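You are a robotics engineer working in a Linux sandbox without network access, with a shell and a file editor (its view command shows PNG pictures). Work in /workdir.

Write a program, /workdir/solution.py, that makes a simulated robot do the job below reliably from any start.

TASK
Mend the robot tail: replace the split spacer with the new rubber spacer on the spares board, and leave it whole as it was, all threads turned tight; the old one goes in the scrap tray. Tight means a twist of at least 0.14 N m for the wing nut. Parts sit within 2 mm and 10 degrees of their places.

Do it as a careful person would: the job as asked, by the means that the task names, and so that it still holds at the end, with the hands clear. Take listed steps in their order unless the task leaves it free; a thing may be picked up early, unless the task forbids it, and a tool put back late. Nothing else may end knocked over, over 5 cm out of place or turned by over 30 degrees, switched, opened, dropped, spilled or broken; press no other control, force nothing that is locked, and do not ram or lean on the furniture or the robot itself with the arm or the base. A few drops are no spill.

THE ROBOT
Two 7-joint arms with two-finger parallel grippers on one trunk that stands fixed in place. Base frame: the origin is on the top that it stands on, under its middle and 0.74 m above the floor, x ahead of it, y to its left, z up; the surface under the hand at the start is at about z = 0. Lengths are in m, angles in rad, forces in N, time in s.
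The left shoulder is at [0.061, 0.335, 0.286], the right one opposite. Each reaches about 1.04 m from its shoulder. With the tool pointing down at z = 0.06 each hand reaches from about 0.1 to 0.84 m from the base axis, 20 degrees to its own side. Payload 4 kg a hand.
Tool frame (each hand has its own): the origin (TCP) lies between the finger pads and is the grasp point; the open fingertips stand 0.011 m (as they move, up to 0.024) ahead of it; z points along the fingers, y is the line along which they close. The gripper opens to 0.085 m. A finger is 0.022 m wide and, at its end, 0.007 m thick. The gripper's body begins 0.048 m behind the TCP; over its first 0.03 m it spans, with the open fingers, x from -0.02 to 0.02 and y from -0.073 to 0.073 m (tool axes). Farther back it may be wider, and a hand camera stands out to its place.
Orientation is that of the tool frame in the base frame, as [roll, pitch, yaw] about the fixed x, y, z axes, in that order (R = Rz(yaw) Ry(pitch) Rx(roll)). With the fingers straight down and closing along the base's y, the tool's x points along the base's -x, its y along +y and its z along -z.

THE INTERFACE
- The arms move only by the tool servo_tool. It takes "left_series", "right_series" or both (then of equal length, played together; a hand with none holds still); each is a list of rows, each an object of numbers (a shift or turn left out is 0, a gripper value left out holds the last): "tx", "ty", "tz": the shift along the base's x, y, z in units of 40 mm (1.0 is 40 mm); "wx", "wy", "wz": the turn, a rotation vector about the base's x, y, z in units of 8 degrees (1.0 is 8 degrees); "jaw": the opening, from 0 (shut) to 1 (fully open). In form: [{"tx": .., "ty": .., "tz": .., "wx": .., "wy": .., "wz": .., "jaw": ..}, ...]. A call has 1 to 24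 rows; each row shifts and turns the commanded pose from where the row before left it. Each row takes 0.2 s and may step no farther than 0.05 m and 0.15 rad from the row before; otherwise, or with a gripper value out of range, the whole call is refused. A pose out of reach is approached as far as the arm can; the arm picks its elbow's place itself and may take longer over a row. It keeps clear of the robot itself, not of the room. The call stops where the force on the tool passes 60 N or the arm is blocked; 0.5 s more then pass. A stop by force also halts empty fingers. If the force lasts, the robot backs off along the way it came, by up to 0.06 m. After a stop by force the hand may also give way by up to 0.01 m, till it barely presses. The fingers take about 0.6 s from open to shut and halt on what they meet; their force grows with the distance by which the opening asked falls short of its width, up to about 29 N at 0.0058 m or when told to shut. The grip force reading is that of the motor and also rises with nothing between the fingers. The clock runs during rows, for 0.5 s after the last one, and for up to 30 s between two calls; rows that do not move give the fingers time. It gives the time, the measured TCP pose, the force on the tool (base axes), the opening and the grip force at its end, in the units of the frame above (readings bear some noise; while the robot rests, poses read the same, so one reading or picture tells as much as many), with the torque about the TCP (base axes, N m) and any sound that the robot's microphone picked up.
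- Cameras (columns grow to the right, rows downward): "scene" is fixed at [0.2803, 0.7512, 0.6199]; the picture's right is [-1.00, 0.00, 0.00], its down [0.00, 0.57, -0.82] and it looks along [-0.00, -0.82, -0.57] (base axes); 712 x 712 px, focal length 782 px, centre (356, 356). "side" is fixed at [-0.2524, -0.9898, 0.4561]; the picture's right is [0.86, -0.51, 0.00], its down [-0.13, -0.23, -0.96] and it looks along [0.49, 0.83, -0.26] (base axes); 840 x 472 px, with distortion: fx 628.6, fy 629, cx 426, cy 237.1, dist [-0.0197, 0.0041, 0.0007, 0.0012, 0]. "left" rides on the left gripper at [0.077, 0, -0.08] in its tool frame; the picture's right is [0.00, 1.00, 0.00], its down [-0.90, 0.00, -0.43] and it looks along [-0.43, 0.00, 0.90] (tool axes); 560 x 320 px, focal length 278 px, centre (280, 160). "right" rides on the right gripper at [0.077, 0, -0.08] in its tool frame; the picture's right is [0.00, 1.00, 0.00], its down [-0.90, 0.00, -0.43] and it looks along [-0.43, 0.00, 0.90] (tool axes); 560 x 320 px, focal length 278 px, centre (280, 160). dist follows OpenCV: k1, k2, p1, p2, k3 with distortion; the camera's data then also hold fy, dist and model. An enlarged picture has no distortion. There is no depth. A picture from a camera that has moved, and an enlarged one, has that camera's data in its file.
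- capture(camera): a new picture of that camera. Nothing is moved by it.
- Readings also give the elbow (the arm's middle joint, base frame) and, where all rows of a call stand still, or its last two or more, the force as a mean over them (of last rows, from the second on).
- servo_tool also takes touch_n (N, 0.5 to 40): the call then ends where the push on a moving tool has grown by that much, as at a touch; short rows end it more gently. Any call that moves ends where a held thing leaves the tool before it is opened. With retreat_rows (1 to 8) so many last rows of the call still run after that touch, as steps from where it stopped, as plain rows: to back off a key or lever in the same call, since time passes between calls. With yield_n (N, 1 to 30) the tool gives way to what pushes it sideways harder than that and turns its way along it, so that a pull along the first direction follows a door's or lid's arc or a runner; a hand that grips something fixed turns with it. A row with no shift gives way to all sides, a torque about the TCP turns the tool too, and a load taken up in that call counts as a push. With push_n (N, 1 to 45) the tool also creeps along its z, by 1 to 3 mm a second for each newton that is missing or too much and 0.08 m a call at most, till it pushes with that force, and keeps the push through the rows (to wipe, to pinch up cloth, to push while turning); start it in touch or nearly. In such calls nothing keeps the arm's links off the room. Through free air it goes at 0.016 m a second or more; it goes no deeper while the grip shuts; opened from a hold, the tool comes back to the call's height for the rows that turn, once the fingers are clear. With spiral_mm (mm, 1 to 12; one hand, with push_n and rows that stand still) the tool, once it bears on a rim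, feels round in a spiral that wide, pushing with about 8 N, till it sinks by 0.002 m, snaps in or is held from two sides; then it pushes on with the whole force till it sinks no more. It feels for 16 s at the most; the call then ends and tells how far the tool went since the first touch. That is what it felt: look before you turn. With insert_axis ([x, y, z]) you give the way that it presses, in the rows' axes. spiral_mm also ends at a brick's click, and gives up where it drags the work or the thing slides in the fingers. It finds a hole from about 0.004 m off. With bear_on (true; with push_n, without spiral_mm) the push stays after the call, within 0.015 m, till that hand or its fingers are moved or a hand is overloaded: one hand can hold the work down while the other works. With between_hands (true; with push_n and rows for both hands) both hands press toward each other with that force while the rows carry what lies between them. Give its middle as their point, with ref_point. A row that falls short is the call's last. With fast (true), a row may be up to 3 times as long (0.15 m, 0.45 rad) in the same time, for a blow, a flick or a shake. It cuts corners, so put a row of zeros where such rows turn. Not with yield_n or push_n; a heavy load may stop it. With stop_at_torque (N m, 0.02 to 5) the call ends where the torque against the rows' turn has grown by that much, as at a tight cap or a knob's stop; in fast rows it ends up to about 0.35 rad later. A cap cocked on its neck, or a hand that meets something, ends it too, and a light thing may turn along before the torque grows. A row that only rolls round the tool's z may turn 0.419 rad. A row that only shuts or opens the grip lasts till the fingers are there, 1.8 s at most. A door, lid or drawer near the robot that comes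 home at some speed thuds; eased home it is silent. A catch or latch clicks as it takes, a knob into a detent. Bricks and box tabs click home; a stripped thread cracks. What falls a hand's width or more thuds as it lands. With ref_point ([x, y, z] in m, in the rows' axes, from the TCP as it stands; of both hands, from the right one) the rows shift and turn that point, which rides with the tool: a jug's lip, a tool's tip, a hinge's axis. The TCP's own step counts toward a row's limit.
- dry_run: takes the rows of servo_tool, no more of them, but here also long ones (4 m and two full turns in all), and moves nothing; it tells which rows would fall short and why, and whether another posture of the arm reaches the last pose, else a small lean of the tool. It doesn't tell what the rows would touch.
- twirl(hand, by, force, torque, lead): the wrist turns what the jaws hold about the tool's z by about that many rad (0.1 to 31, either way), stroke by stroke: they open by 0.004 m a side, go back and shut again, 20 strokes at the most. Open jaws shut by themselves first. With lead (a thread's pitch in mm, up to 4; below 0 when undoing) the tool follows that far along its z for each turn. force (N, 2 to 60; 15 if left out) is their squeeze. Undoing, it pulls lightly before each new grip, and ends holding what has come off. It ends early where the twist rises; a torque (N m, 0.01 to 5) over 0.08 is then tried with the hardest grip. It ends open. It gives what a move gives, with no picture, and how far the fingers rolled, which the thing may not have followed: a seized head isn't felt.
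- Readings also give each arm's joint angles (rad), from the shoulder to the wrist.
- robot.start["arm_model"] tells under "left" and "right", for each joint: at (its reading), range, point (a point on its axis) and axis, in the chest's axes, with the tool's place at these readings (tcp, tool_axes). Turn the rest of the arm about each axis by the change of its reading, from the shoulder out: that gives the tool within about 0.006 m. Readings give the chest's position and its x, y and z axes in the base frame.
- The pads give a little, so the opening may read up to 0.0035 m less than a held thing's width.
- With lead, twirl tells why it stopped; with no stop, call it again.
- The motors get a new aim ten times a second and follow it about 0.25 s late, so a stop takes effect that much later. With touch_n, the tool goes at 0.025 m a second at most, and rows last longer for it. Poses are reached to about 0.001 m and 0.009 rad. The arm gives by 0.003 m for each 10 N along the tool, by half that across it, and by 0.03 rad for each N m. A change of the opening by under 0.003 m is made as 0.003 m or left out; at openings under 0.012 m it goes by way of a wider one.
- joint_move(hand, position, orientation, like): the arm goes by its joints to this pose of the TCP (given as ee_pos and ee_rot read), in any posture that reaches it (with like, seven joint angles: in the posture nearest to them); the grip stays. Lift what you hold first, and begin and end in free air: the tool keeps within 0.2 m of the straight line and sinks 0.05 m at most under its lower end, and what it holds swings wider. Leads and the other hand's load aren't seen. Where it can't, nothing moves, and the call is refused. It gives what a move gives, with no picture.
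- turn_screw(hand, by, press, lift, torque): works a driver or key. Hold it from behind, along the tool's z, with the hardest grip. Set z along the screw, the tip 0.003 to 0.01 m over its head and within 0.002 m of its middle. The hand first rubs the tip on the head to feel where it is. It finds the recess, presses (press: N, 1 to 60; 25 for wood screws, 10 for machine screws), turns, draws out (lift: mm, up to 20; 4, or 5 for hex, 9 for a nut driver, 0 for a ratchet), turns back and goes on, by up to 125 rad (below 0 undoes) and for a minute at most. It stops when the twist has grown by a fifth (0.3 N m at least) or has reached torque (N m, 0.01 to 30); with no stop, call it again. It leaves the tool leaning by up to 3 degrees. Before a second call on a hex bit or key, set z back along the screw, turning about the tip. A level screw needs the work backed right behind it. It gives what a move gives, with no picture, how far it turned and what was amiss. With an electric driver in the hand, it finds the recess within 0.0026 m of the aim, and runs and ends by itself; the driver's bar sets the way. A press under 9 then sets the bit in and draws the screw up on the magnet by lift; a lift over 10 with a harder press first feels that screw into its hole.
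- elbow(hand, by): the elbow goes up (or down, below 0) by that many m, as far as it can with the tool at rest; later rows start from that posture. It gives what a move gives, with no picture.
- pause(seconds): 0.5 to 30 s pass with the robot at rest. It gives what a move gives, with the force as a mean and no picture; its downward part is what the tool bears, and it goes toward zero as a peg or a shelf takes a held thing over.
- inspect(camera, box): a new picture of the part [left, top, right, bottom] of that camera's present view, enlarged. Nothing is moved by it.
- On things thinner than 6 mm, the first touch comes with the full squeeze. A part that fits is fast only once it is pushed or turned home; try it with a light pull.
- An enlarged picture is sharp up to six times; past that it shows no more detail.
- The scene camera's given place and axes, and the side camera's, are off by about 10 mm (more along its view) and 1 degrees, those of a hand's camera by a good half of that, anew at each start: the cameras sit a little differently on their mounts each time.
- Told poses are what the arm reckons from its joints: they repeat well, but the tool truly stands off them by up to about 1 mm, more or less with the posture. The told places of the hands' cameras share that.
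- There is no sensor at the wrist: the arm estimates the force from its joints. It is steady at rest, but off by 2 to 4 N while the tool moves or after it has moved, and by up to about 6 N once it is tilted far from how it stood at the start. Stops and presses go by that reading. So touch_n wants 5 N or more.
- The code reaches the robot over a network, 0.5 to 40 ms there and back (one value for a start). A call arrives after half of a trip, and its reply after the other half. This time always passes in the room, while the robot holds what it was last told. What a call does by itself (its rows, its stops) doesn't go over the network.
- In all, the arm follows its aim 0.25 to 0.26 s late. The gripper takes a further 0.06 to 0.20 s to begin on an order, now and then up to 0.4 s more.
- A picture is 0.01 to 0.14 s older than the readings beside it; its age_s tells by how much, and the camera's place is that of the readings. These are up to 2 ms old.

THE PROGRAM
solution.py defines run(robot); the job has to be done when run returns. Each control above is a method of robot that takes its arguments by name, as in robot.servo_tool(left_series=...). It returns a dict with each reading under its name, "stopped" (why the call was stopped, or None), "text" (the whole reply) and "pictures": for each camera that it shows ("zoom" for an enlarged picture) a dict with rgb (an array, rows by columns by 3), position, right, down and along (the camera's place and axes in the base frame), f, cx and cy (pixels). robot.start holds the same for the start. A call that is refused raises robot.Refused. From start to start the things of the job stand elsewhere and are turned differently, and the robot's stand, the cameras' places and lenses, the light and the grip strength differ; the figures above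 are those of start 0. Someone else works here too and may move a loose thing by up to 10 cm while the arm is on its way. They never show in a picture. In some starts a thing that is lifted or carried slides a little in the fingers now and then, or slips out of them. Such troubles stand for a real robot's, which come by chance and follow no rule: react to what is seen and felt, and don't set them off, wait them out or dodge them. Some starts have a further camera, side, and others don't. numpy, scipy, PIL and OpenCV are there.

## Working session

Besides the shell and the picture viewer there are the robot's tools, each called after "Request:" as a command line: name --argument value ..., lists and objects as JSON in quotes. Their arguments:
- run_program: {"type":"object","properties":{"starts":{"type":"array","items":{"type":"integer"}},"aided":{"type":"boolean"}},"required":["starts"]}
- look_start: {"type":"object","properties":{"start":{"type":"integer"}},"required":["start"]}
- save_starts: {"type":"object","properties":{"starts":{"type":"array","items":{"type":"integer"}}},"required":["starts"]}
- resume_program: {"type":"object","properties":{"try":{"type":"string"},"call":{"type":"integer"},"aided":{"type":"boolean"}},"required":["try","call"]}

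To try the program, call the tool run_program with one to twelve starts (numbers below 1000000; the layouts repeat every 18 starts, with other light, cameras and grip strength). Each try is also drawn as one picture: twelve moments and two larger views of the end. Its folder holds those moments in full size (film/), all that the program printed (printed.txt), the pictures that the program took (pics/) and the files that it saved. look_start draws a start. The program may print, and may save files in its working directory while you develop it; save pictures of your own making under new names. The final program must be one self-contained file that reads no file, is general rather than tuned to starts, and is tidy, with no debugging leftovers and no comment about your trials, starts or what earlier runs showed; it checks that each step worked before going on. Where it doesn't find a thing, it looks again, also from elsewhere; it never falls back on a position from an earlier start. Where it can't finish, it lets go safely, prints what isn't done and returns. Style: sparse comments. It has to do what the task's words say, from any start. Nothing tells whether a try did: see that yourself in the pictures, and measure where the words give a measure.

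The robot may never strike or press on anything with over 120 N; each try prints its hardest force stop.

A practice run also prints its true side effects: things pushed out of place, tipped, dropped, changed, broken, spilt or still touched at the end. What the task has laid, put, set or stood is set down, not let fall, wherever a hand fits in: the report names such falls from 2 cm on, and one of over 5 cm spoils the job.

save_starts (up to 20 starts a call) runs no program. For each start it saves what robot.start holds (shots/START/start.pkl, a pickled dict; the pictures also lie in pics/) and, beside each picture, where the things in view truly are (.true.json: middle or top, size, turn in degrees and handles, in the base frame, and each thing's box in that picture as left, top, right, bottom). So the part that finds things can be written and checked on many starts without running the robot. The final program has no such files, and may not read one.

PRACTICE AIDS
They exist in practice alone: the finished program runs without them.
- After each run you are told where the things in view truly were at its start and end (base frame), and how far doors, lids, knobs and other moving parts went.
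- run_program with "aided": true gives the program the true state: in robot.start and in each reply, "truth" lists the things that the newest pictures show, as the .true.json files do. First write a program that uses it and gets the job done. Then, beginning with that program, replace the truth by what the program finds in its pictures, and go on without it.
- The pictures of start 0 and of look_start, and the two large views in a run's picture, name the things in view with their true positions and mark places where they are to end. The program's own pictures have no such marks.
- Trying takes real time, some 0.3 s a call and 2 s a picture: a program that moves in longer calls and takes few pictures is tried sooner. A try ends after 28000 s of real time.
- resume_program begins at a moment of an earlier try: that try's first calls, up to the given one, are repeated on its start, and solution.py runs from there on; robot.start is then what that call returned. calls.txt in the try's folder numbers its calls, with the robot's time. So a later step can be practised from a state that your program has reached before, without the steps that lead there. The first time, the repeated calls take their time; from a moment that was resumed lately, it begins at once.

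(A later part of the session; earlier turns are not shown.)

Request:
run_program --starts '[1,5,8,10,11,13,14,16]' --aided true

```text
start 1: the program ran to its end; ended at 985 s after 735 calls; force stops 0; side effects: none; picture: runs/020_start1/film.png
truly, at the start (base frame, m): tail stand middle [0.211, -0.051, 0.088], turned -71.0 degrees; tail segment middle [0.213, -0.057, 0.036], turned -71.0 degrees; rubber spacer middle [0.211, -0.051, 0.049], turned -71.0 degrees; tail segment middle [0.213, -0.057, 0.062], turned -71.0 degrees; rubber spacer middle [0.211, -0.051, 0.075], turned -71.0 degrees; tail segment middle [0.213, -0.057, 0.088], turned -71.0 degrees; rubber spacer middle [0.213, 0.305, 0.013], turned -55.0 degrees; tail segment middle [0.213, -0.057, 0.113], turned -71.0 degrees; rubber spacer middle [0.211, -0.051, 0.126], turned -71.0 degrees; tail segment middle [0.213, -0.058, 0.139], turned -71.0 degrees; wing nut middle [0.211, -0.051, 0.157], turned -71.0 degrees; tail tip middle [0.211, -0.051, 0.184], turned -71.0 degrees; split spacer middle [0.211, -0.051, 0.101], turned -71.0 degrees; scrap tray top [0.234, -0.218, 0.004], turned -70.0 degrees; tail leaflet middle [0.451, 0.009, 0.133], turned -85.0 degrees; scrap tray middle [0.234, -0.218, 0.015], turned -70.0 degrees
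truly, at the end (base frame, m): tail stand middle [0.21, -0.051, 0.088], turned -72.0 degrees; tail segment middle [0.212, -0.057, 0.036], turned -72.0 degrees; rubber spacer middle [0.21, -0.051, 0.049], turned -72.0 degrees; tail segment middle [0.212, -0.057, 0.062], turned -72.0 degrees; rubber spacer middle [0.21, -0.051, 0.075], turned -72.0 degrees; tail segment middle [0.212, -0.057, 0.088], turned -72.0 degrees; rubber spacer middle [0.211, -0.051, 0.101], turned -127.0 degrees; tail segment middle [0.212, -0.057, 0.114], turned -73.0 degrees; rubber spacer middle [0.21, -0.051, 0.127], turned -88.0 degrees; tail segment middle [0.213, -0.057, 0.14], turned -73.0 degrees; wing nut middle [0.21, -0.051, 0.155], turned 105.0 degrees; tail tip middle [0.211, -0.052, 0.183], turned -73.0 degrees; split spacer middle [0.233, -0.219, 0.009], turned 19.0 degrees; scrap tray top [0.234, -0.218, 0.004], turned -70.0 degrees; tail leaflet middle [0.451, 0.009, 0.133], turned -85.0 degrees; scrap tray middle [0.234, -0.218, 0.015], turned -70.0 degrees

start 5: the program ran to its end; ended at 1003 s after 746 calls; force stops 0; side effects: none; picture: runs/020_start5/film.png
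truly, at the start (base frame, m): tail stand middle [0.27, -0.021, 0.088], turned -114.0 degrees; tail segment middle [0.267, -0.027, 0.036], turned -114.0 degrees; rubber spacer middle [0.27, -0.021, 0.049], turned -114.0 degrees; tail segment middle [0.267, -0.027, 0.062], turned -114.0 degrees; rubber spacer middle [0.27, -0.021, 0.075], turned -114.0 degrees; tail segment middle [0.267, -0.027, 0.088], turned -114.0 degrees; rubber spacer middle [0.337, 0.286, 0.013], turned 116.0 degrees; tail segment middle [0.267, -0.027, 0.113], turned -114.0 degrees; rubber spacer middle [0.27, -0.021, 0.126], turned -114.0 degrees; tail segment middle [0.268, -0.027, 0.139], turned -114.0 degrees; wing nut middle [0.27, -0.021, 0.157], turned -114.0 degrees; tail tip middle [0.27, -0.021, 0.184], turned -114.0 degrees; split spacer middle [0.27, -0.021, 0.101], turned -114.0 degrees; scrap tray top [0.27, -0.215, 0.004], turned -97.0 degrees; tail leaflet middle [0.494, -0.015, 0.133], turned -87.0 degrees; spares board middle [0.296, 0.276, 0.004], turned -73.0 degrees
truly, at the end (base frame, m): tail stand middle [0.27, -0.02, 0.088], turned -122.0 degrees; tail segment middle [0.266, -0.026, 0.036], turned -122.0 degrees; rubber spacer middle [0.27, -0.02, 0.049], turned -122.0 degrees; tail segment middle [0.266, -0.026, 0.062], turned -122.0 degrees; rubber spacer middle [0.27, -0.021, 0.075], turned -122.0 degrees; tail segment middle [0.266, -0.026, 0.088], turned -122.0 degrees; rubber spacer middle [0.269, -0.02, 0.101], turned 74.0 degrees; tail segment middle [0.266, -0.026, 0.114], turned -123.0 degrees; rubber spacer middle [0.27, -0.021, 0.127], turned -107.0 degrees; tail segment middle [0.266, -0.026, 0.14], turned -123.0 degrees; wing nut middle [0.27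, -0.02, 0.155], turned 110.0 degrees; tail tip middle [0.27, -0.02, 0.183], turned -100.0 degrees; split spacer middle [0.271, -0.216, 0.009], turned -52.0 degrees; scrap tray top [0.27, -0.216, 0.004], turned -97.0 degrees; tail leaflet middle [0.494, -0.015, 0.133], turned -87.0 degrees; scrap tray middle [0.27, -0.216, 0.015], turned -97.0 degrees

start 8: the program ran to its end; ended at 935 s after 699 calls; force stops 0; side effects: none; picture: runs/020_start8/film.png
truly, at the start (base frame, m): tail stand middle [0.213, -0.139, 0.088], turned -113.0 degrees; tail segment middle [0.21, -0.145, 0.036], turned -113.0 degrees; rubber spacer middle [0.213, -0.139, 0.049], turned -113.0 degrees; tail segment middle [0.21, -0.145, 0.062], turned -113.0 degrees; rubber spacer middle [0.213, -0.139, 0.075], turned -113.0 degrees; tail segment middle [0.21, -0.145, 0.088], turned -113.0 degrees; rubber spacer middle [0.358, 0.27, 0.013], turned 41.0 degrees; tail segment middle [0.21, -0.145, 0.113], turned -113.0 degrees; rubber spacer middle [0.213, -0.139, 0.126], turned -113.0 degrees; tail segment middle [0.21, -0.145, 0.139], turned -113.0 degrees; wing nut middle [0.213, -0.139, 0.157], turned -113.0 degrees; tail tip middle [0.213, -0.139, 0.184], turned -113.0 degrees; split spacer middle [0.213, -0.139, 0.101], turned -113.0 degrees; scrap tray top [0.361, -0.22, 0.004], turned -114.0 degrees; tail leaflet middle [0.596, -0.031, 0.133], turned -83.0 degrees; scrap tray middle [0.361, -0.22, 0.015], turned -114.0 degrees
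truly, at the end (base frame, m): tail stand middle [0.211, -0.139, 0.088], turned -125.0 degrees; tail segment middle [0.208, -0.144, 0.036], turned -125.0 degrees; rubber spacer middle [0.212, -0.138, 0.049], turned -125.0 degrees; tail segment middle [0.208, -0.144, 0.062], turned -125.0 degrees; rubber spacer middle [0.212, -0.138, 0.075], turned -125.0 degrees; tail segment middle [0.208, -0.144, 0.088], turned -125.0 degrees; rubber spacer middle [0.211, -0.138, 0.101], turned -40.0 degrees; tail segment middle [0.207, -0.144, 0.114], turned -125.0 degrees; rubber spacer middle [0.212, -0.139, 0.127], turned -171.0 degrees; tail segment middle [0.207, -0.144, 0.14], turned -126.0 degrees; wing nut middle [0.211, -0.139, 0.155], turned 98.0 degrees; tail tip middle [0.284, -0.025, 0.017], turned -120.0 degrees; split spacer middle [0.362, -0.22, 0.009], turned -54.0 degrees; scrap tray top [0.361, -0.221, 0.004], turned -114.0 degrees; scrap tray middle [0.361, -0.221, 0.015], turned -114.0 degrees; tail leaflet middle [0.596, -0.031, 0.133], turned -83.0 degrees

start 10: the program ran to its end; ended at 965 s after 700 calls; force stops 0; side effects: none; picture: runs/020_start10/film.png
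truly, at the start (base frame, m): tail stand middle [0.358, -0.045, 0.088], turned -9.0 degrees; tail segment middle [0.365, -0.046, 0.036], turned -9.0 degrees; rubber spacer middle [0.358, -0.045, 0.049], turned -9.0 degrees; tail segment middle [0.365, -0.046, 0.062], turned -9.0 degrees; rubber spacer middle [0.358, -0.045, 0.075], turned -9.0 degrees; tail segment middle [0.365, -0.046, 0.088], turned -9.0 degrees; rubber spacer middle [0.392, 0.264, 0.012], turned 129.0 degrees; tail segment middle [0.365, -0.046, 0.113], turned -9.0 degrees; rubber spacer middle [0.358, -0.045, 0.126], turned -9.0 degrees; tail segment middle [0.365, -0.045, 0.139], turned -9.0 degrees; wing nut middle [0.358, -0.045, 0.157], turned -9.0 degrees; tail tip middle [0.358, -0.045, 0.184], turned -9.0 degrees; split spacer middle [0.358, -0.045, 0.101], turned -9.0 degrees; scrap tray top [0.357, -0.261, 0.004], turned -109.0 degrees; scrap tray middle [0.357, -0.261, 0.015], turned -109.0 degrees; tail leaflet middle [0.569, -0.005, 0.133], turned -86.0 degrees
truly, at the end (base frame, m): tail stand middle [0.358, -0.045, 0.088], turned -10.0 degrees; tail segment middle [0.364, -0.046, 0.036], turned -10.0 degrees; rubber spacer middle [0.358, -0.045, 0.049], turned -10.0 degrees; tail segment middle [0.364, -0.046, 0.062], turned -10.0 degrees; rubber spacer middle [0.358, -0.045, 0.075], turned -10.0 degrees; tail segment middle [0.364, -0.046, 0.088], turned -10.0 degrees; rubber spacer middle [0.358, -0.046, 0.101], turned 121.0 degrees; tail segment middle [0.364, -0.047, 0.114], turned -11.0 degrees; rubber spacer middle [0.358, -0.045, 0.127], turned 51.0 degrees; tail segment middle [0.365, -0.047, 0.14], turned -11.0 degrees; wing nut middle [0.358, -0.045, 0.155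], turned 132.0 degrees; tail tip middle [0.289, -0.161, 0.017], turned -15.0 degrees; split spacer middle [0.357, -0.261, 0.009], turned 26.0 degrees; tail leaflet middle [0.569, -0.005, 0.133], turned -86.0 degrees; scrap tray middle [0.357, -0.261, 0.015], turned -109.0 degrees; spares board middle [0.338, 0.225, 0.004], turned -90.0 degrees

start 11: the program ran to its end; ended at 1010 s after 747 calls; force stops 0; side effects: none; picture: runs/020_start11/film.png
truly, at the start (base frame, m): tail stand middle [0.292, 0.117, 0.088], turned -93.0 degrees; tail segment middle [0.291, 0.111, 0.036], turned -93.0 degrees; rubber spacer middle [0.292, 0.117, 0.049], turned -93.0 degrees; tail segment middle [0.291, 0.111, 0.062], turned -93.0 degrees; rubber spacer middle [0.292, 0.117, 0.075], turned -93.0 degrees; tail segment middle [0.291, 0.111, 0.088], turned -93.0 degrees; rubber spacer middle [0.349, 0.316, 0.011], turned 60.0 degrees; tail segment middle [0.291, 0.111, 0.113], turned -93.0 degrees; rubber spacer middle [0.292, 0.117, 0.126], turned -93.0 degrees; tail segment middle [0.291, 0.111, 0.139], turned -93.0 degrees; wing nut middle [0.292, 0.117, 0.157], turned -93.0 degrees; tail tip middle [0.292, 0.117, 0.184], turned -93.0 degrees; split spacer middle [0.292, 0.117, 0.101], turned -93.0 degrees; scrap tray top [0.319, -0.117, 0.004], turned -125.0 degrees; tail leaflet middle [0.515, 0.029, 0.133], turned -86.0 degrees; scrap tray middle [0.319, -0.117, 0.015], turned -125.0 degrees
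truly, at the end (base frame, m): tail stand middle [0.292, 0.118, 0.088], turned -95.0 degrees; tail segment middle [0.291, 0.111, 0.036], turned -95.0 degrees; rubber spacer middle [0.292, 0.118, 0.049], turned -95.0 degrees; tail segment middle [0.291, 0.111, 0.062], turned -95.0 degrees; rubber spacer middle [0.292, 0.118, 0.075], turned -95.0 degrees; tail segment middle [0.291, 0.111, 0.088], turned -95.0 degrees; rubber spacer middle [0.291, 0.118, 0.101], turned 10.0 degrees; tail segment middle [0.291, 0.111, 0.114], turned -95.0 degrees; rubber spacer middle [0.292, 0.118, 0.127], turned -23.0 degrees; tail segment middle [0.291, 0.111, 0.14], turned -95.0 degrees; wing nut middle [0.292, 0.118, 0.155], turned 130.0 degrees; tail tip middle [0.176, 0.048, 0.017], turned -90.0 degrees; split spacer middle [0.32, -0.117, 0.009], turned 65.0 degrees; scrap tray top [0.32, -0.118, 0.004], turned -125.0 degrees; spares board middle [0.291, 0.273, 0.004], turned -104.0 degrees; tail leaflet middle [0.515, 0.029, 0.133], turned -86.0 degrees

start 13: the program ran to its end; ended at 935 s after 688 calls; force stops 0; side effects: none; picture: runs/020_start13/film.png
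truly, at the start (base frame, m): tail stand middle [0.263, -0.058, 0.088], turned -125.0 degrees; tail segment middle [0.259, -0.063, 0.036], turned -125.0 degrees; rubber spacer middle [0.263, -0.058, 0.049], turned -125.0 degrees; tail segment middle [0.259, -0.063, 0.062], turned -125.0 degrees; rubber spacer middle [0.263, -0.058, 0.075], turned -125.0 degrees; tail segment middle [0.259, -0.063, 0.088], turned -125.0 degrees; rubber spacer middle [0.214, 0.171, 0.013], turned -17.0 degrees; tail segment middle [0.259, -0.063, 0.113], turned -125.0 degrees; rubber spacer middle [0.263, -0.058, 0.126], turned -125.0 degrees; tail segment middle [0.259, -0.064, 0.139], turned -125.0 degrees; wing nut middle [0.263, -0.058, 0.157], turned -125.0 degrees; tail tip middle [0.263, -0.058, 0.184], turned -125.0 degrees; split spacer middle [0.263, -0.058, 0.101], turned -125.0 degrees; tail leaflet middle [0.481, 0.012, 0.133], turned -89.0 degrees; scrap tray middle [0.211, -0.225, 0.015], turned -105.0 degrees; spares board middle [0.237, 0.204, 0.004], turned -64.0 degrees
truly, at the end (base frame, m): tail stand middle [0.263, -0.057, 0.088], turned -123.0 degrees; tail segment middle [0.259, -0.063, 0.036], turned -123.0 degrees; rubber spacer middle [0.263, -0.057, 0.049], turned -123.0 degrees; tail segment middle [0.259, -0.063, 0.062], turned -123.0 degrees; rubber spacer middle [0.263, -0.057, 0.075], turned -123.0 degrees; tail segment middle [0.259, -0.063, 0.088], turned -123.0 degrees; rubber spacer middle [0.263, -0.057, 0.101], turned -15.0 degrees; tail segment middle [0.259, -0.062, 0.114], turned -125.0 degrees; rubber spacer middle [0.263, -0.058, 0.127], turned -92.0 degrees; tail segment middle [0.259, -0.063, 0.14], turned -124.0 degrees; wing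 nut middle [0.263, -0.057, 0.155], turned 124.0 degrees; tail tip middle [0.285, 0.074, 0.017], turned -120.0 degrees; split spacer middle [0.211, -0.225, 0.009], turned -59.0 degrees; scrap tray top [0.211, -0.225, 0.004], turned -105.0 degrees; tail leaflet middle [0.481, 0.012, 0.133], turned -89.0 degrees; scrap tray middle [0.211, -0.225, 0.015], turned -105.0 degrees

start 14: the program ran to its end; ended at 845 s after 558 calls; force stops 0; side effects: none; picture: runs/020_start14/film.png
truly, at the start (base frame, m): tail stand middle [0.354, 0.008, 0.088], turned -152.0 degrees; tail segment middle [0.349, 0.005, 0.036], turned -152.0 degrees; rubber spacer middle [0.354, 0.008, 0.049], turned -152.0 degrees; tail segment middle [0.349, 0.005, 0.062], turned -152.0 degrees; rubber spacer middle [0.354, 0.008, 0.075], turned -152.0 degrees; tail segment middle [0.349, 0.005, 0.088], turned -152.0 degrees; rubber spacer middle [0.315, 0.329, 0.011], turned 52.0 degrees; tail segment middle [0.349, 0.005, 0.113], turned -152.0 degrees; rubber spacer middle [0.354, 0.008, 0.126], turned -152.0 degrees; tail segment middle [0.349, 0.004, 0.139], turned -152.0 degrees; wing nut middle [0.354, 0.008, 0.157], turned -152.0 degrees; tail tip middle [0.354, 0.008, 0.184], turned -152.0 degrees; split spacer middle [0.354, 0.008, 0.101], turned -152.0 degrees; scrap tray top [0.323, -0.197, 0.004], turned -69.0 degrees; tail leaflet middle [0.565, -0.02, 0.133], turned -93.0 degrees; scrap tray middle [0.323, -0.197, 0.015], turned -69.0 degrees
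truly, at the end (base frame, m): tail stand middle [0.355, 0.007, 0.088], turned -152.0 degrees; tail segment middle [0.35, 0.005, 0.036], turned -152.0 degrees; rubber spacer middle [0.355, 0.007, 0.049], turned -152.0 degrees; tail segment middle [0.35, 0.004, 0.062], turned -152.0 degrees; rubber spacer middle [0.356, 0.007, 0.075], turned -152.0 degrees; tail segment middle [0.35, 0.004, 0.088], turned -152.0 degrees; rubber spacer middle [0.355, 0.007, 0.101], turned -9.0 degrees; tail segment middle [0.35, 0.004, 0.114], turned -152.0 degrees; rubber spacer middle [0.356, 0.007, 0.127], turned -166.0 degrees; tail segment middle [0.35, 0.004, 0.14], turned -152.0 degrees; wing nut middle [0.355, 0.007, 0.157], turned -173.0 degrees; tail tip middle [0.22, 0.011, 0.017], turned -150.0 degrees; split spacer middle [0.324, -0.197, 0.009], turned -68.0 degrees; scrap tray top [0.323, -0.197, 0.004], turned -69.0 degrees; tail leaflet middle [0.565, -0.02, 0.133], turned -93.0 degrees; scrap tray middle [0.323, -0.197, 0.015], turned -69.0 degrees

start 16: the program ran to its end; ended at 957 s after 722 calls; force stops 0; side effects: none; picture: runs/020_start16/film.png
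truly, at the start (base frame, m): tail stand middle [0.283, -0.094, 0.088], turned -74.0 degrees; tail segment middle [0.284, -0.1, 0.036], turned -74.0 degrees; rubber spacer middle [0.283, -0.094, 0.049], turned -74.0 degrees; tail segment middle [0.284, -0.1, 0.062], turned -74.0 degrees; rubber spacer middle [0.283, -0.094, 0.075], turned -74.0 degrees; tail segment middle [0.284, -0.1, 0.088], turned -74.0 degrees; rubber spacer middle [0.227, 0.181, 0.013], turned 173.0 degrees; tail segment middle [0.284, -0.1, 0.113], turned -74.0 degrees; rubber spacer middle [0.283, -0.094, 0.126], turned -74.0 degrees; tail segment middle [0.285, -0.101, 0.139], turned -74.0 degrees; wing nut middle [0.283, -0.094, 0.157], turned -74.0 degrees; tail tip middle [0.283, -0.094, 0.184], turned -74.0 degrees; split spacer middle [0.283, -0.094, 0.101], turned -74.0 degrees; scrap tray top [0.273, -0.315, 0.004], turned -124.0 degrees; tail leaflet middle [0.483, -0.078, 0.133], turned -91.0 degrees; scrap tray middle [0.273, -0.315, 0.015], turned -124.0 degrees
truly, at the end (base frame, m): tail stand middle [0.283, -0.094, 0.088], turned -74.0 degrees; tail segment middle [0.285, -0.101, 0.036], turned -75.0 degrees; rubber spacer middle [0.283, -0.095, 0.049], turned -75.0 degrees; tail segment middle [0.285, -0.101, 0.062], turned -75.0 degrees; rubber spacer middle [0.283, -0.095, 0.075], turned -75.0 degrees; tail segment middle [0.285, -0.101, 0.088], turned -75.0 degrees; rubber spacer middle [0.282, -0.095, 0.101], turned 144.0 degrees; tail segment middle [0.285, -0.101, 0.114], turned -72.0 degrees; rubber spacer middle [0.283, -0.095, 0.127], turned -90.0 degrees; tail segment middle [0.284, -0.101, 0.14], turned -75.0 degrees; wing nut middle [0.283, -0.094, 0.155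], turned 116.0 degrees; tail tip middle [0.283, -0.094, 0.183], turned -90.0 degrees; split spacer middle [0.274, -0.315, 0.009], turned -49.0 degrees; scrap tray top [0.273, -0.315, 0.004], turned -124.0 degrees; tail leaflet middle [0.483, -0.078, 0.133], turned -91.0 degrees; scrap tray middle [0.273, -0.315, 0.015], turned -124.0 degrees
```

```bash
cd /workdir; for s in 1 5 8 10 11 13 14 16; do echo "--- $s"; grep -e MISHAP -e STOP -e 'nut placed' -e 'twist held' -e EXP -e CRASH -e pressed -e heard runs/020_start$s/out.txt | cut -c1-130; done; echo; sed -n '/nut placed/,$p' runs/020_start1/out.txt | grep -v ' wings ' | cut -c1-140 | grep -v 'fit wing' | head -60
```

```text
--- 1
   42    >> ['heard: pop']
   44 drawn True [-0.6,-0.7,-1.0] , 1.0, 0.0], [0.0, 0.0, 1.0]] heard: pop
  592 nut placed at 0.2365
  786 twist held 0.18 -21.93
  814 twist held -0.01 -13.53
  841 twist held 0.01 -5.37
  869 twist held 0.01 3.462
  894 twist held 0.13 15.32
  904 twist held 0.25 -170.5
  911 EXP tips 0.07 0.22 0.33 held 0.21 [115.7414,-72.0971]
  917 EXP tips 0.14 0.1 0.28 held 0.18 [115.7209,-72.1458]
  926 EXP hub 0.1 0.0139 0.0139 0.16 -0.03 held 0.07 0.08 [114.8017,-72.3127]
  932 EXP hub 0.25 0.0139 0.0136 0.04 0.07 held -0.01 0 [114.3935,-72.1928]
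  940 EXP hub 0.45 0.0139 0.0133 0.1 0.51 held 0.24 0.24 [111.4484,-72.2551]
  950 EXP hub 0.5 0.0139 0.0133 0.14 0.41 held 0.32 0.31 [106.4163,-72.3071]
  978    >> ['heard: snap']
  980 pressed -0.0021 [-0.7,4.3,11.2] , 0.0001], [0.0, 1.0, 0.0], [-0.0001, 0.0, 1.0]] heard: snap
--- 5
   47    >> ['heard: pop']
   48 drawn True [0.4,-0.7,-2.9] , 1.0, 0.0], [0.0, 0.0, 1.0]] heard: pop
  618 nut placed at 61.26
  800 twist held 0.13 23.96
  827 twist held 0.11 32.34
  852 twist held -0.13 40.92
  877 twist held -0.19 48.92
  905 twist held 0.16 62.15
  915 EXP tips 0.07 -0.17 0.08 held 0.19 [125.7577,-118.05]
  923 EXP tips 0.14 -0.05 0.32 held 0.42 [123.5293,-119.2645]
  933 EXP hub 0.1 0.014 0.014 0.05 0.17 held 0.01 0.01 [120.0892,-119.2238]
  940 EXP hub 0.25 0.014 0.0137 -0.18 -0.24 held -0.07 -0.13 [120.7561,-119.2064]
  949 EXP hub 0.45 0.014 0.0131 -0.14 0.24 held 0.36 0.36 [116.3528,-121.6176]
  959 EXP hub 0.5 0.014 0.0131 -0.1 0.37 held 0.48 0.47 [109.9605,-122.2789]
  986 pressed 0.0059 [-0.4,-1.9,2.0] ose now lies on the row's line, as far along as the tool got
  988 pressed 0.0039 [0.2,-1.0,4.2] ose now lies on the row's line, as far along as the tool got
  996    >> ['heard: snap']
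  999 pressed -0.0015 [-0.9,3.8,10.1] , 0.0001], [0.0, 1.0, 0.0], [-0.0001, 0.0, 1.0]] heard: snap
--- 8
   44    >> ['heard: pop']
   46 drawn True [0.1,1.0,-1.6] , 1.0, 0.0], [0.0, 0.0, 1.0]] heard: pop
  582 nut placed at 44.63
  775 twist held -0.04 8.331
  802 twist held 0.02 16.29
  829 twist held 0.09 25.97
  856 twist held -0.02 34.42
  882 twist held 0.25 49.86
  894 EXP tips 0.07 0.01 0.1 held 0.13 [112.8974,-117.9701]
  901 EXP tips 0.14 0.02 -0.02 held 0.16 [109.5981,-120.2417]
  910 EXP hub 0.1 0.0141 0.0141 0.05 0.11 held 0.01 0.02 [108.7717,-120.2116]
  917 EXP hub 0.25 0.0141 0.0137 -0.03 0 held 0.07 0.05 [109.0054,-120.1339]
  927 EXP hub 0.45 0.0141 0.0132 -0.07 0.34 held 0.21 0.22 [105.3133,-121.6454]
  935 CRASH Traceback (most recent call last):   File "solution.py", line 1371, in run     _run(_Spy(robot)); note('END')     ~~~~
--- 10
   50    >> ['heard: pop']
   51 drawn True [0.9,-0.9,-1.4] , 1.0, 0.0], [0.0, 0.0, 1.0]] heard: pop
  528 MISHAP Mishap('the fingers missed the top spacer')
  645 nut placed at -45.51
  824 twist held 0 -66.34
  852 twist held -0.02 -58.12
  878 twist held 0.01 -49.09
  904 twist held -0.01 -41.03
  931 twist held 0.2 -30.76
  942 twist held 0.29 146.2
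  950 EXP tips 0.07 0.08 0.28 held 0.3 [132.7416,-10.1459]
  956 EXP tips 0.14 0.06 0.22 held 0.26 [135.5871,-10.1714]
  965 CRASH Traceback (most recent call last):   File "solution.py", line 1371, in run     _run(_Spy(robot)); note('END')     ~~~~
--- 11
   59    >> ['heard: pop']
   61 drawn True [-1.7,-0.5,-2.9] , 1.0, 0.0], [0.0, 0.0, 1.0]] heard: pop
  424    >> ['heard: thud']
  424    STOP stopped in row 7 (left hand): the held thing left the tool; the commanded pose is now the measured one
  426 MISHAP Mishap('stopped in row 7 (left hand): the held thing left the tool; the commanded pose is now the measured one')
  652 nut placed at 44.64
  847 twist held 0.03 24.63
  874 twist held 0.06 34.27
  900 twist held 0.1 42.52
  927 twist held -0.07 50.65
  952 twist held 0.09 59.12
  961 twist held 0.18 -125.6
  969 EXP tips 0.07 0.13 0.31 held 0.27 [134.919,-94.6083]
  976 EXP tips 0.14 0.06 0.12 held 0.1 [139.3329,-94.5784]
  984 EXP hub 0.1 0.014 0.014 0.07 0 held 0.05 0.05 [139.0029,-94.643]
  993 EXP hub 0.25 0.014 0.0135 0.12 0.03 held -0.01 0.01 [138.1608,-94.5488]
 1000 EXP hub 0.45 0.014 0.0132 -0.06 0.45 held 0.27 0.26 [136.2579,-94.5588]
 1010 CRASH Traceback (most recent call last):   File "solution.py", line 1371, in run     _run(_Spy(robot)); note('END')     ~~~~
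--- 13
   42    >> ['heard: pop']
   44 drawn True [-0.2,0.9,-2.7] , 1.0, 0.0], [0.0, 0.0, 1.0]] heard: pop
  612 nut placed at 59.38
  791 twist held -0.06 38.06
  819 twist held 0.03 46.6
  846 twist held 0.11 54.1
  872 twist held 0.02 62.18
  898 twist held 0.19 72.04
  910 twist held 0.21 -109.5
  917 EXP tips 0.07 0 0.2 held 0.17 [123.9427,-123.2353]
  925 EXP tips 0.14 0.01 0.23 held 0.19 [126.2507,-123.2001]
  935 CRASH Traceback (most recent call last):   File "solution.py", line 1371, in run     _run(_Spy(robot)); note('END')     ~~~~
--- 14
   48    >> ['heard: pop']
   50 drawn True [0.2,1.2,0.6] , 1.0, 0.0], [0.0, 0.0, 1.0]] heard: pop
  616 nut placed at 0.4329
  794 twist held 0.02 -127.6
  800 EXP tips 0.07 -0.16 -0.2 held 0 [74.9814,-151.4311]
  806 EXP tips 0.14 -0.23 -0.1 held -0.02 [65.4946,-151.31]
  816 EXP hub 0.1 0.0139 0.0139 -0.11 -0.09 held 0.03 0.03 [60.679,-151.3422]
  824 EXP hub 0.25 0.0139 0.0139 -0.21 -0.03 held 0.02 0.04 [58.6452,-151.3372]
  837 EXP hub 0.45 0.0137 0.0137 -0.27 -0.24 held -0.05 -0.04 [57.0525,-151.2935]
  845 CRASH Traceback (most recent call last):   File "solution.py", line 1371, in run     _run(_Spy(robot)); note('END')     ~~~~
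--- 16
   45    >> ['heard: pop']
   47 drawn True [0.8,0.0,-0.4] , 1.0, 0.0], [0.0, 0.0, 1.0]] heard: pop
  582 nut placed at 14.86
  764 twist held -0.07 -21.09
  789 twist held 0.03 -12.1
  817 twist held 0.02 -3.809
  842 twist held 0.01 4.213
  869 twist held 0.14 21.82
  880 EXP tips 0.07 0.02 0.24 held 0.18 [126.4651,-74.5961]
  887 EXP tips 0.14 0.01 0.3 held 0.21 [127.3091,-74.6244]
  896 EXP hub 0.1 0.0141 0.0141 0 0.1 held 0 0 [126.6586,-74.4842]
  905 EXP hub 0.25 0.0141 0.0137 0.07 0.05 held -0.02 -0.03 [126.4116,-74.5042]
  913 EXP hub 0.45 0.0141 0.0132 0.09 0.54 held 0.37 0.37 [122.6937,-74.5425]
  923 EXP hub 0.5 0.0141 0.0132 0.18 0.43 held 0.34 0.34 [117.6641,-74.5499]
  950    >> ['heard: snap']
  953 pressed -0.0001 [-1.0,2.5,11.6] , 0.0001], [0.0, 1.0, 0.0], [-0.0001, 0.0, 1.0]] heard: snap

  592 nut placed at 0.2365
  617 stroke -4.7 0.0341 0.1 [3.5,2.0,0.3] 0.895
  630 stroke -4.2 0.0341 0.14 [0.0,-1.0,3.9] 1.257
  644 stroke -3.7 0.0341 0.13 [2.6,-0.3,3.3] 1.543
  658 stroke -3.2 0.0341 0.03 [0.3,-1.2,1.0] 1.663
  672 stroke -2.7 0.0341 0 [-0.7,-0.9,1.6] 1.681
  684 stroke -2.2 0.0341 0.09 [0.0,-0.7,0.6] 1.684
  698 stroke -1.7 0.0341 0.09 [3.6,0.5,3.0] 1.71
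  712 stroke -1.2 0.0341 0 [-2.1,-2.7,3.5] 1.745
  727 stroke -0.7 0.0341 0 [-3.9,-2.2,0.5] 1.744
  740 stroke -0.2 0.0341 -0.01 [3.2,3.1,3.6] 1.754
  752 stroke 0 0.0341 -0.01 [0.9,-1.3,1.1] 0.12
  755 stand 0.7025 [0.0003,-0.0001] -71.09
  773   lag -0.1947 0.076 0.17 0.0341
  774   lag -0.4399 0.0049 0.08 0.0341
  776   lag 0.4209 0.0786 0.03 0.0341
  777   lag 0.0655 0.1235 0.11 0.0341
  779   lag 0.2294 -0.0152 0.06 0.0341
  780   lag 0.3783 0.0948 0.24 0.0341
  782   lag 0.2576 -0.0402 0.1 0.0341
  783   lag -1.05 -0.037 0.21 0.0341
  785   lag -0.1306 -0.0718 0.14 0.0341
  786 twist held 0.18 -21.93
  796   lag -1.548 -0.0837 0.07 0.0341
  798   lag -3.118 -0.0441 0.05 0.0341
  799   lag -1.785 -0.0502 -0.05 0.0341
  800   lag -1.589 -0.065 0.1 0.0341
  802   lag -1.402 -0.0478 0.11 0.0341
  803   lag -1.361 -0.036 0.21 0.0341
  805   lag -1.282 0.0722 -0.03 0.0341
  806   lag -1.508 -0.0332 -0.01 0.0341
  808   lag -1.573 -0.0803 0.22 0.0341
  809   lag -0.8363 -0.0478 0.07 0.0341
  811   lag -1.132 -0.099 -0.03 0.0341
  812   lag -2 -0.1554 0.01 0.0341
  814 twist held -0.01 -13.53
  824   lag -0.9666 -0.0374 0.12 0.0341
  825   lag -4.29 0.0078 0.21 0.0341
  827   lag -3.687 0.0422 0.01 0.0341
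  828   lag -2.869 0.0059 0.21 0.0341
  830   lag -2.869 -0.0595 0.07 0.0341
  831   lag -2.609 -0.0983 -0.01 0.0341
  833   lag -2.321 0.0463 0.07 0.0341
  834   lag -2.847 0.0777 0.04 0.0341
  836   lag -2.528 -0.0752 0.17 0.0341
  837   lag -2.689 0.0093 0.1 0.0341
  838   lag -2.386 -0.0742 0.06 0.0341
  840   lag -3.391 -0.1297 0.22 0.0341
  841 twist held 0.01 -5.37
  851   lag 1.717 0.0837 0.04 0.0341
  853   lag 1.728 0.0038 0.07 0.0341
  854   lag -1.299 0.0883 -0.02 0.0341
  856   lag -0.1376 0.0533 0.15 0.0341
  857   lag -0.1704 0.0212 0.17 0.0341
  859   lag -0.1044 -0.2029 -0.01 0.0341
  860   lag -0.2298 -0.1757 0.21 0.0341
  862   lag 0.0317 -0.046 0.18 0.0341
  863   lag -0.3368 -0.1402 0.04 0.0341
  864   lag -0.1481 -0.2697 0.02 0.0341
  866   lag -0.1982 -0.4349 0.13 0.0341
```

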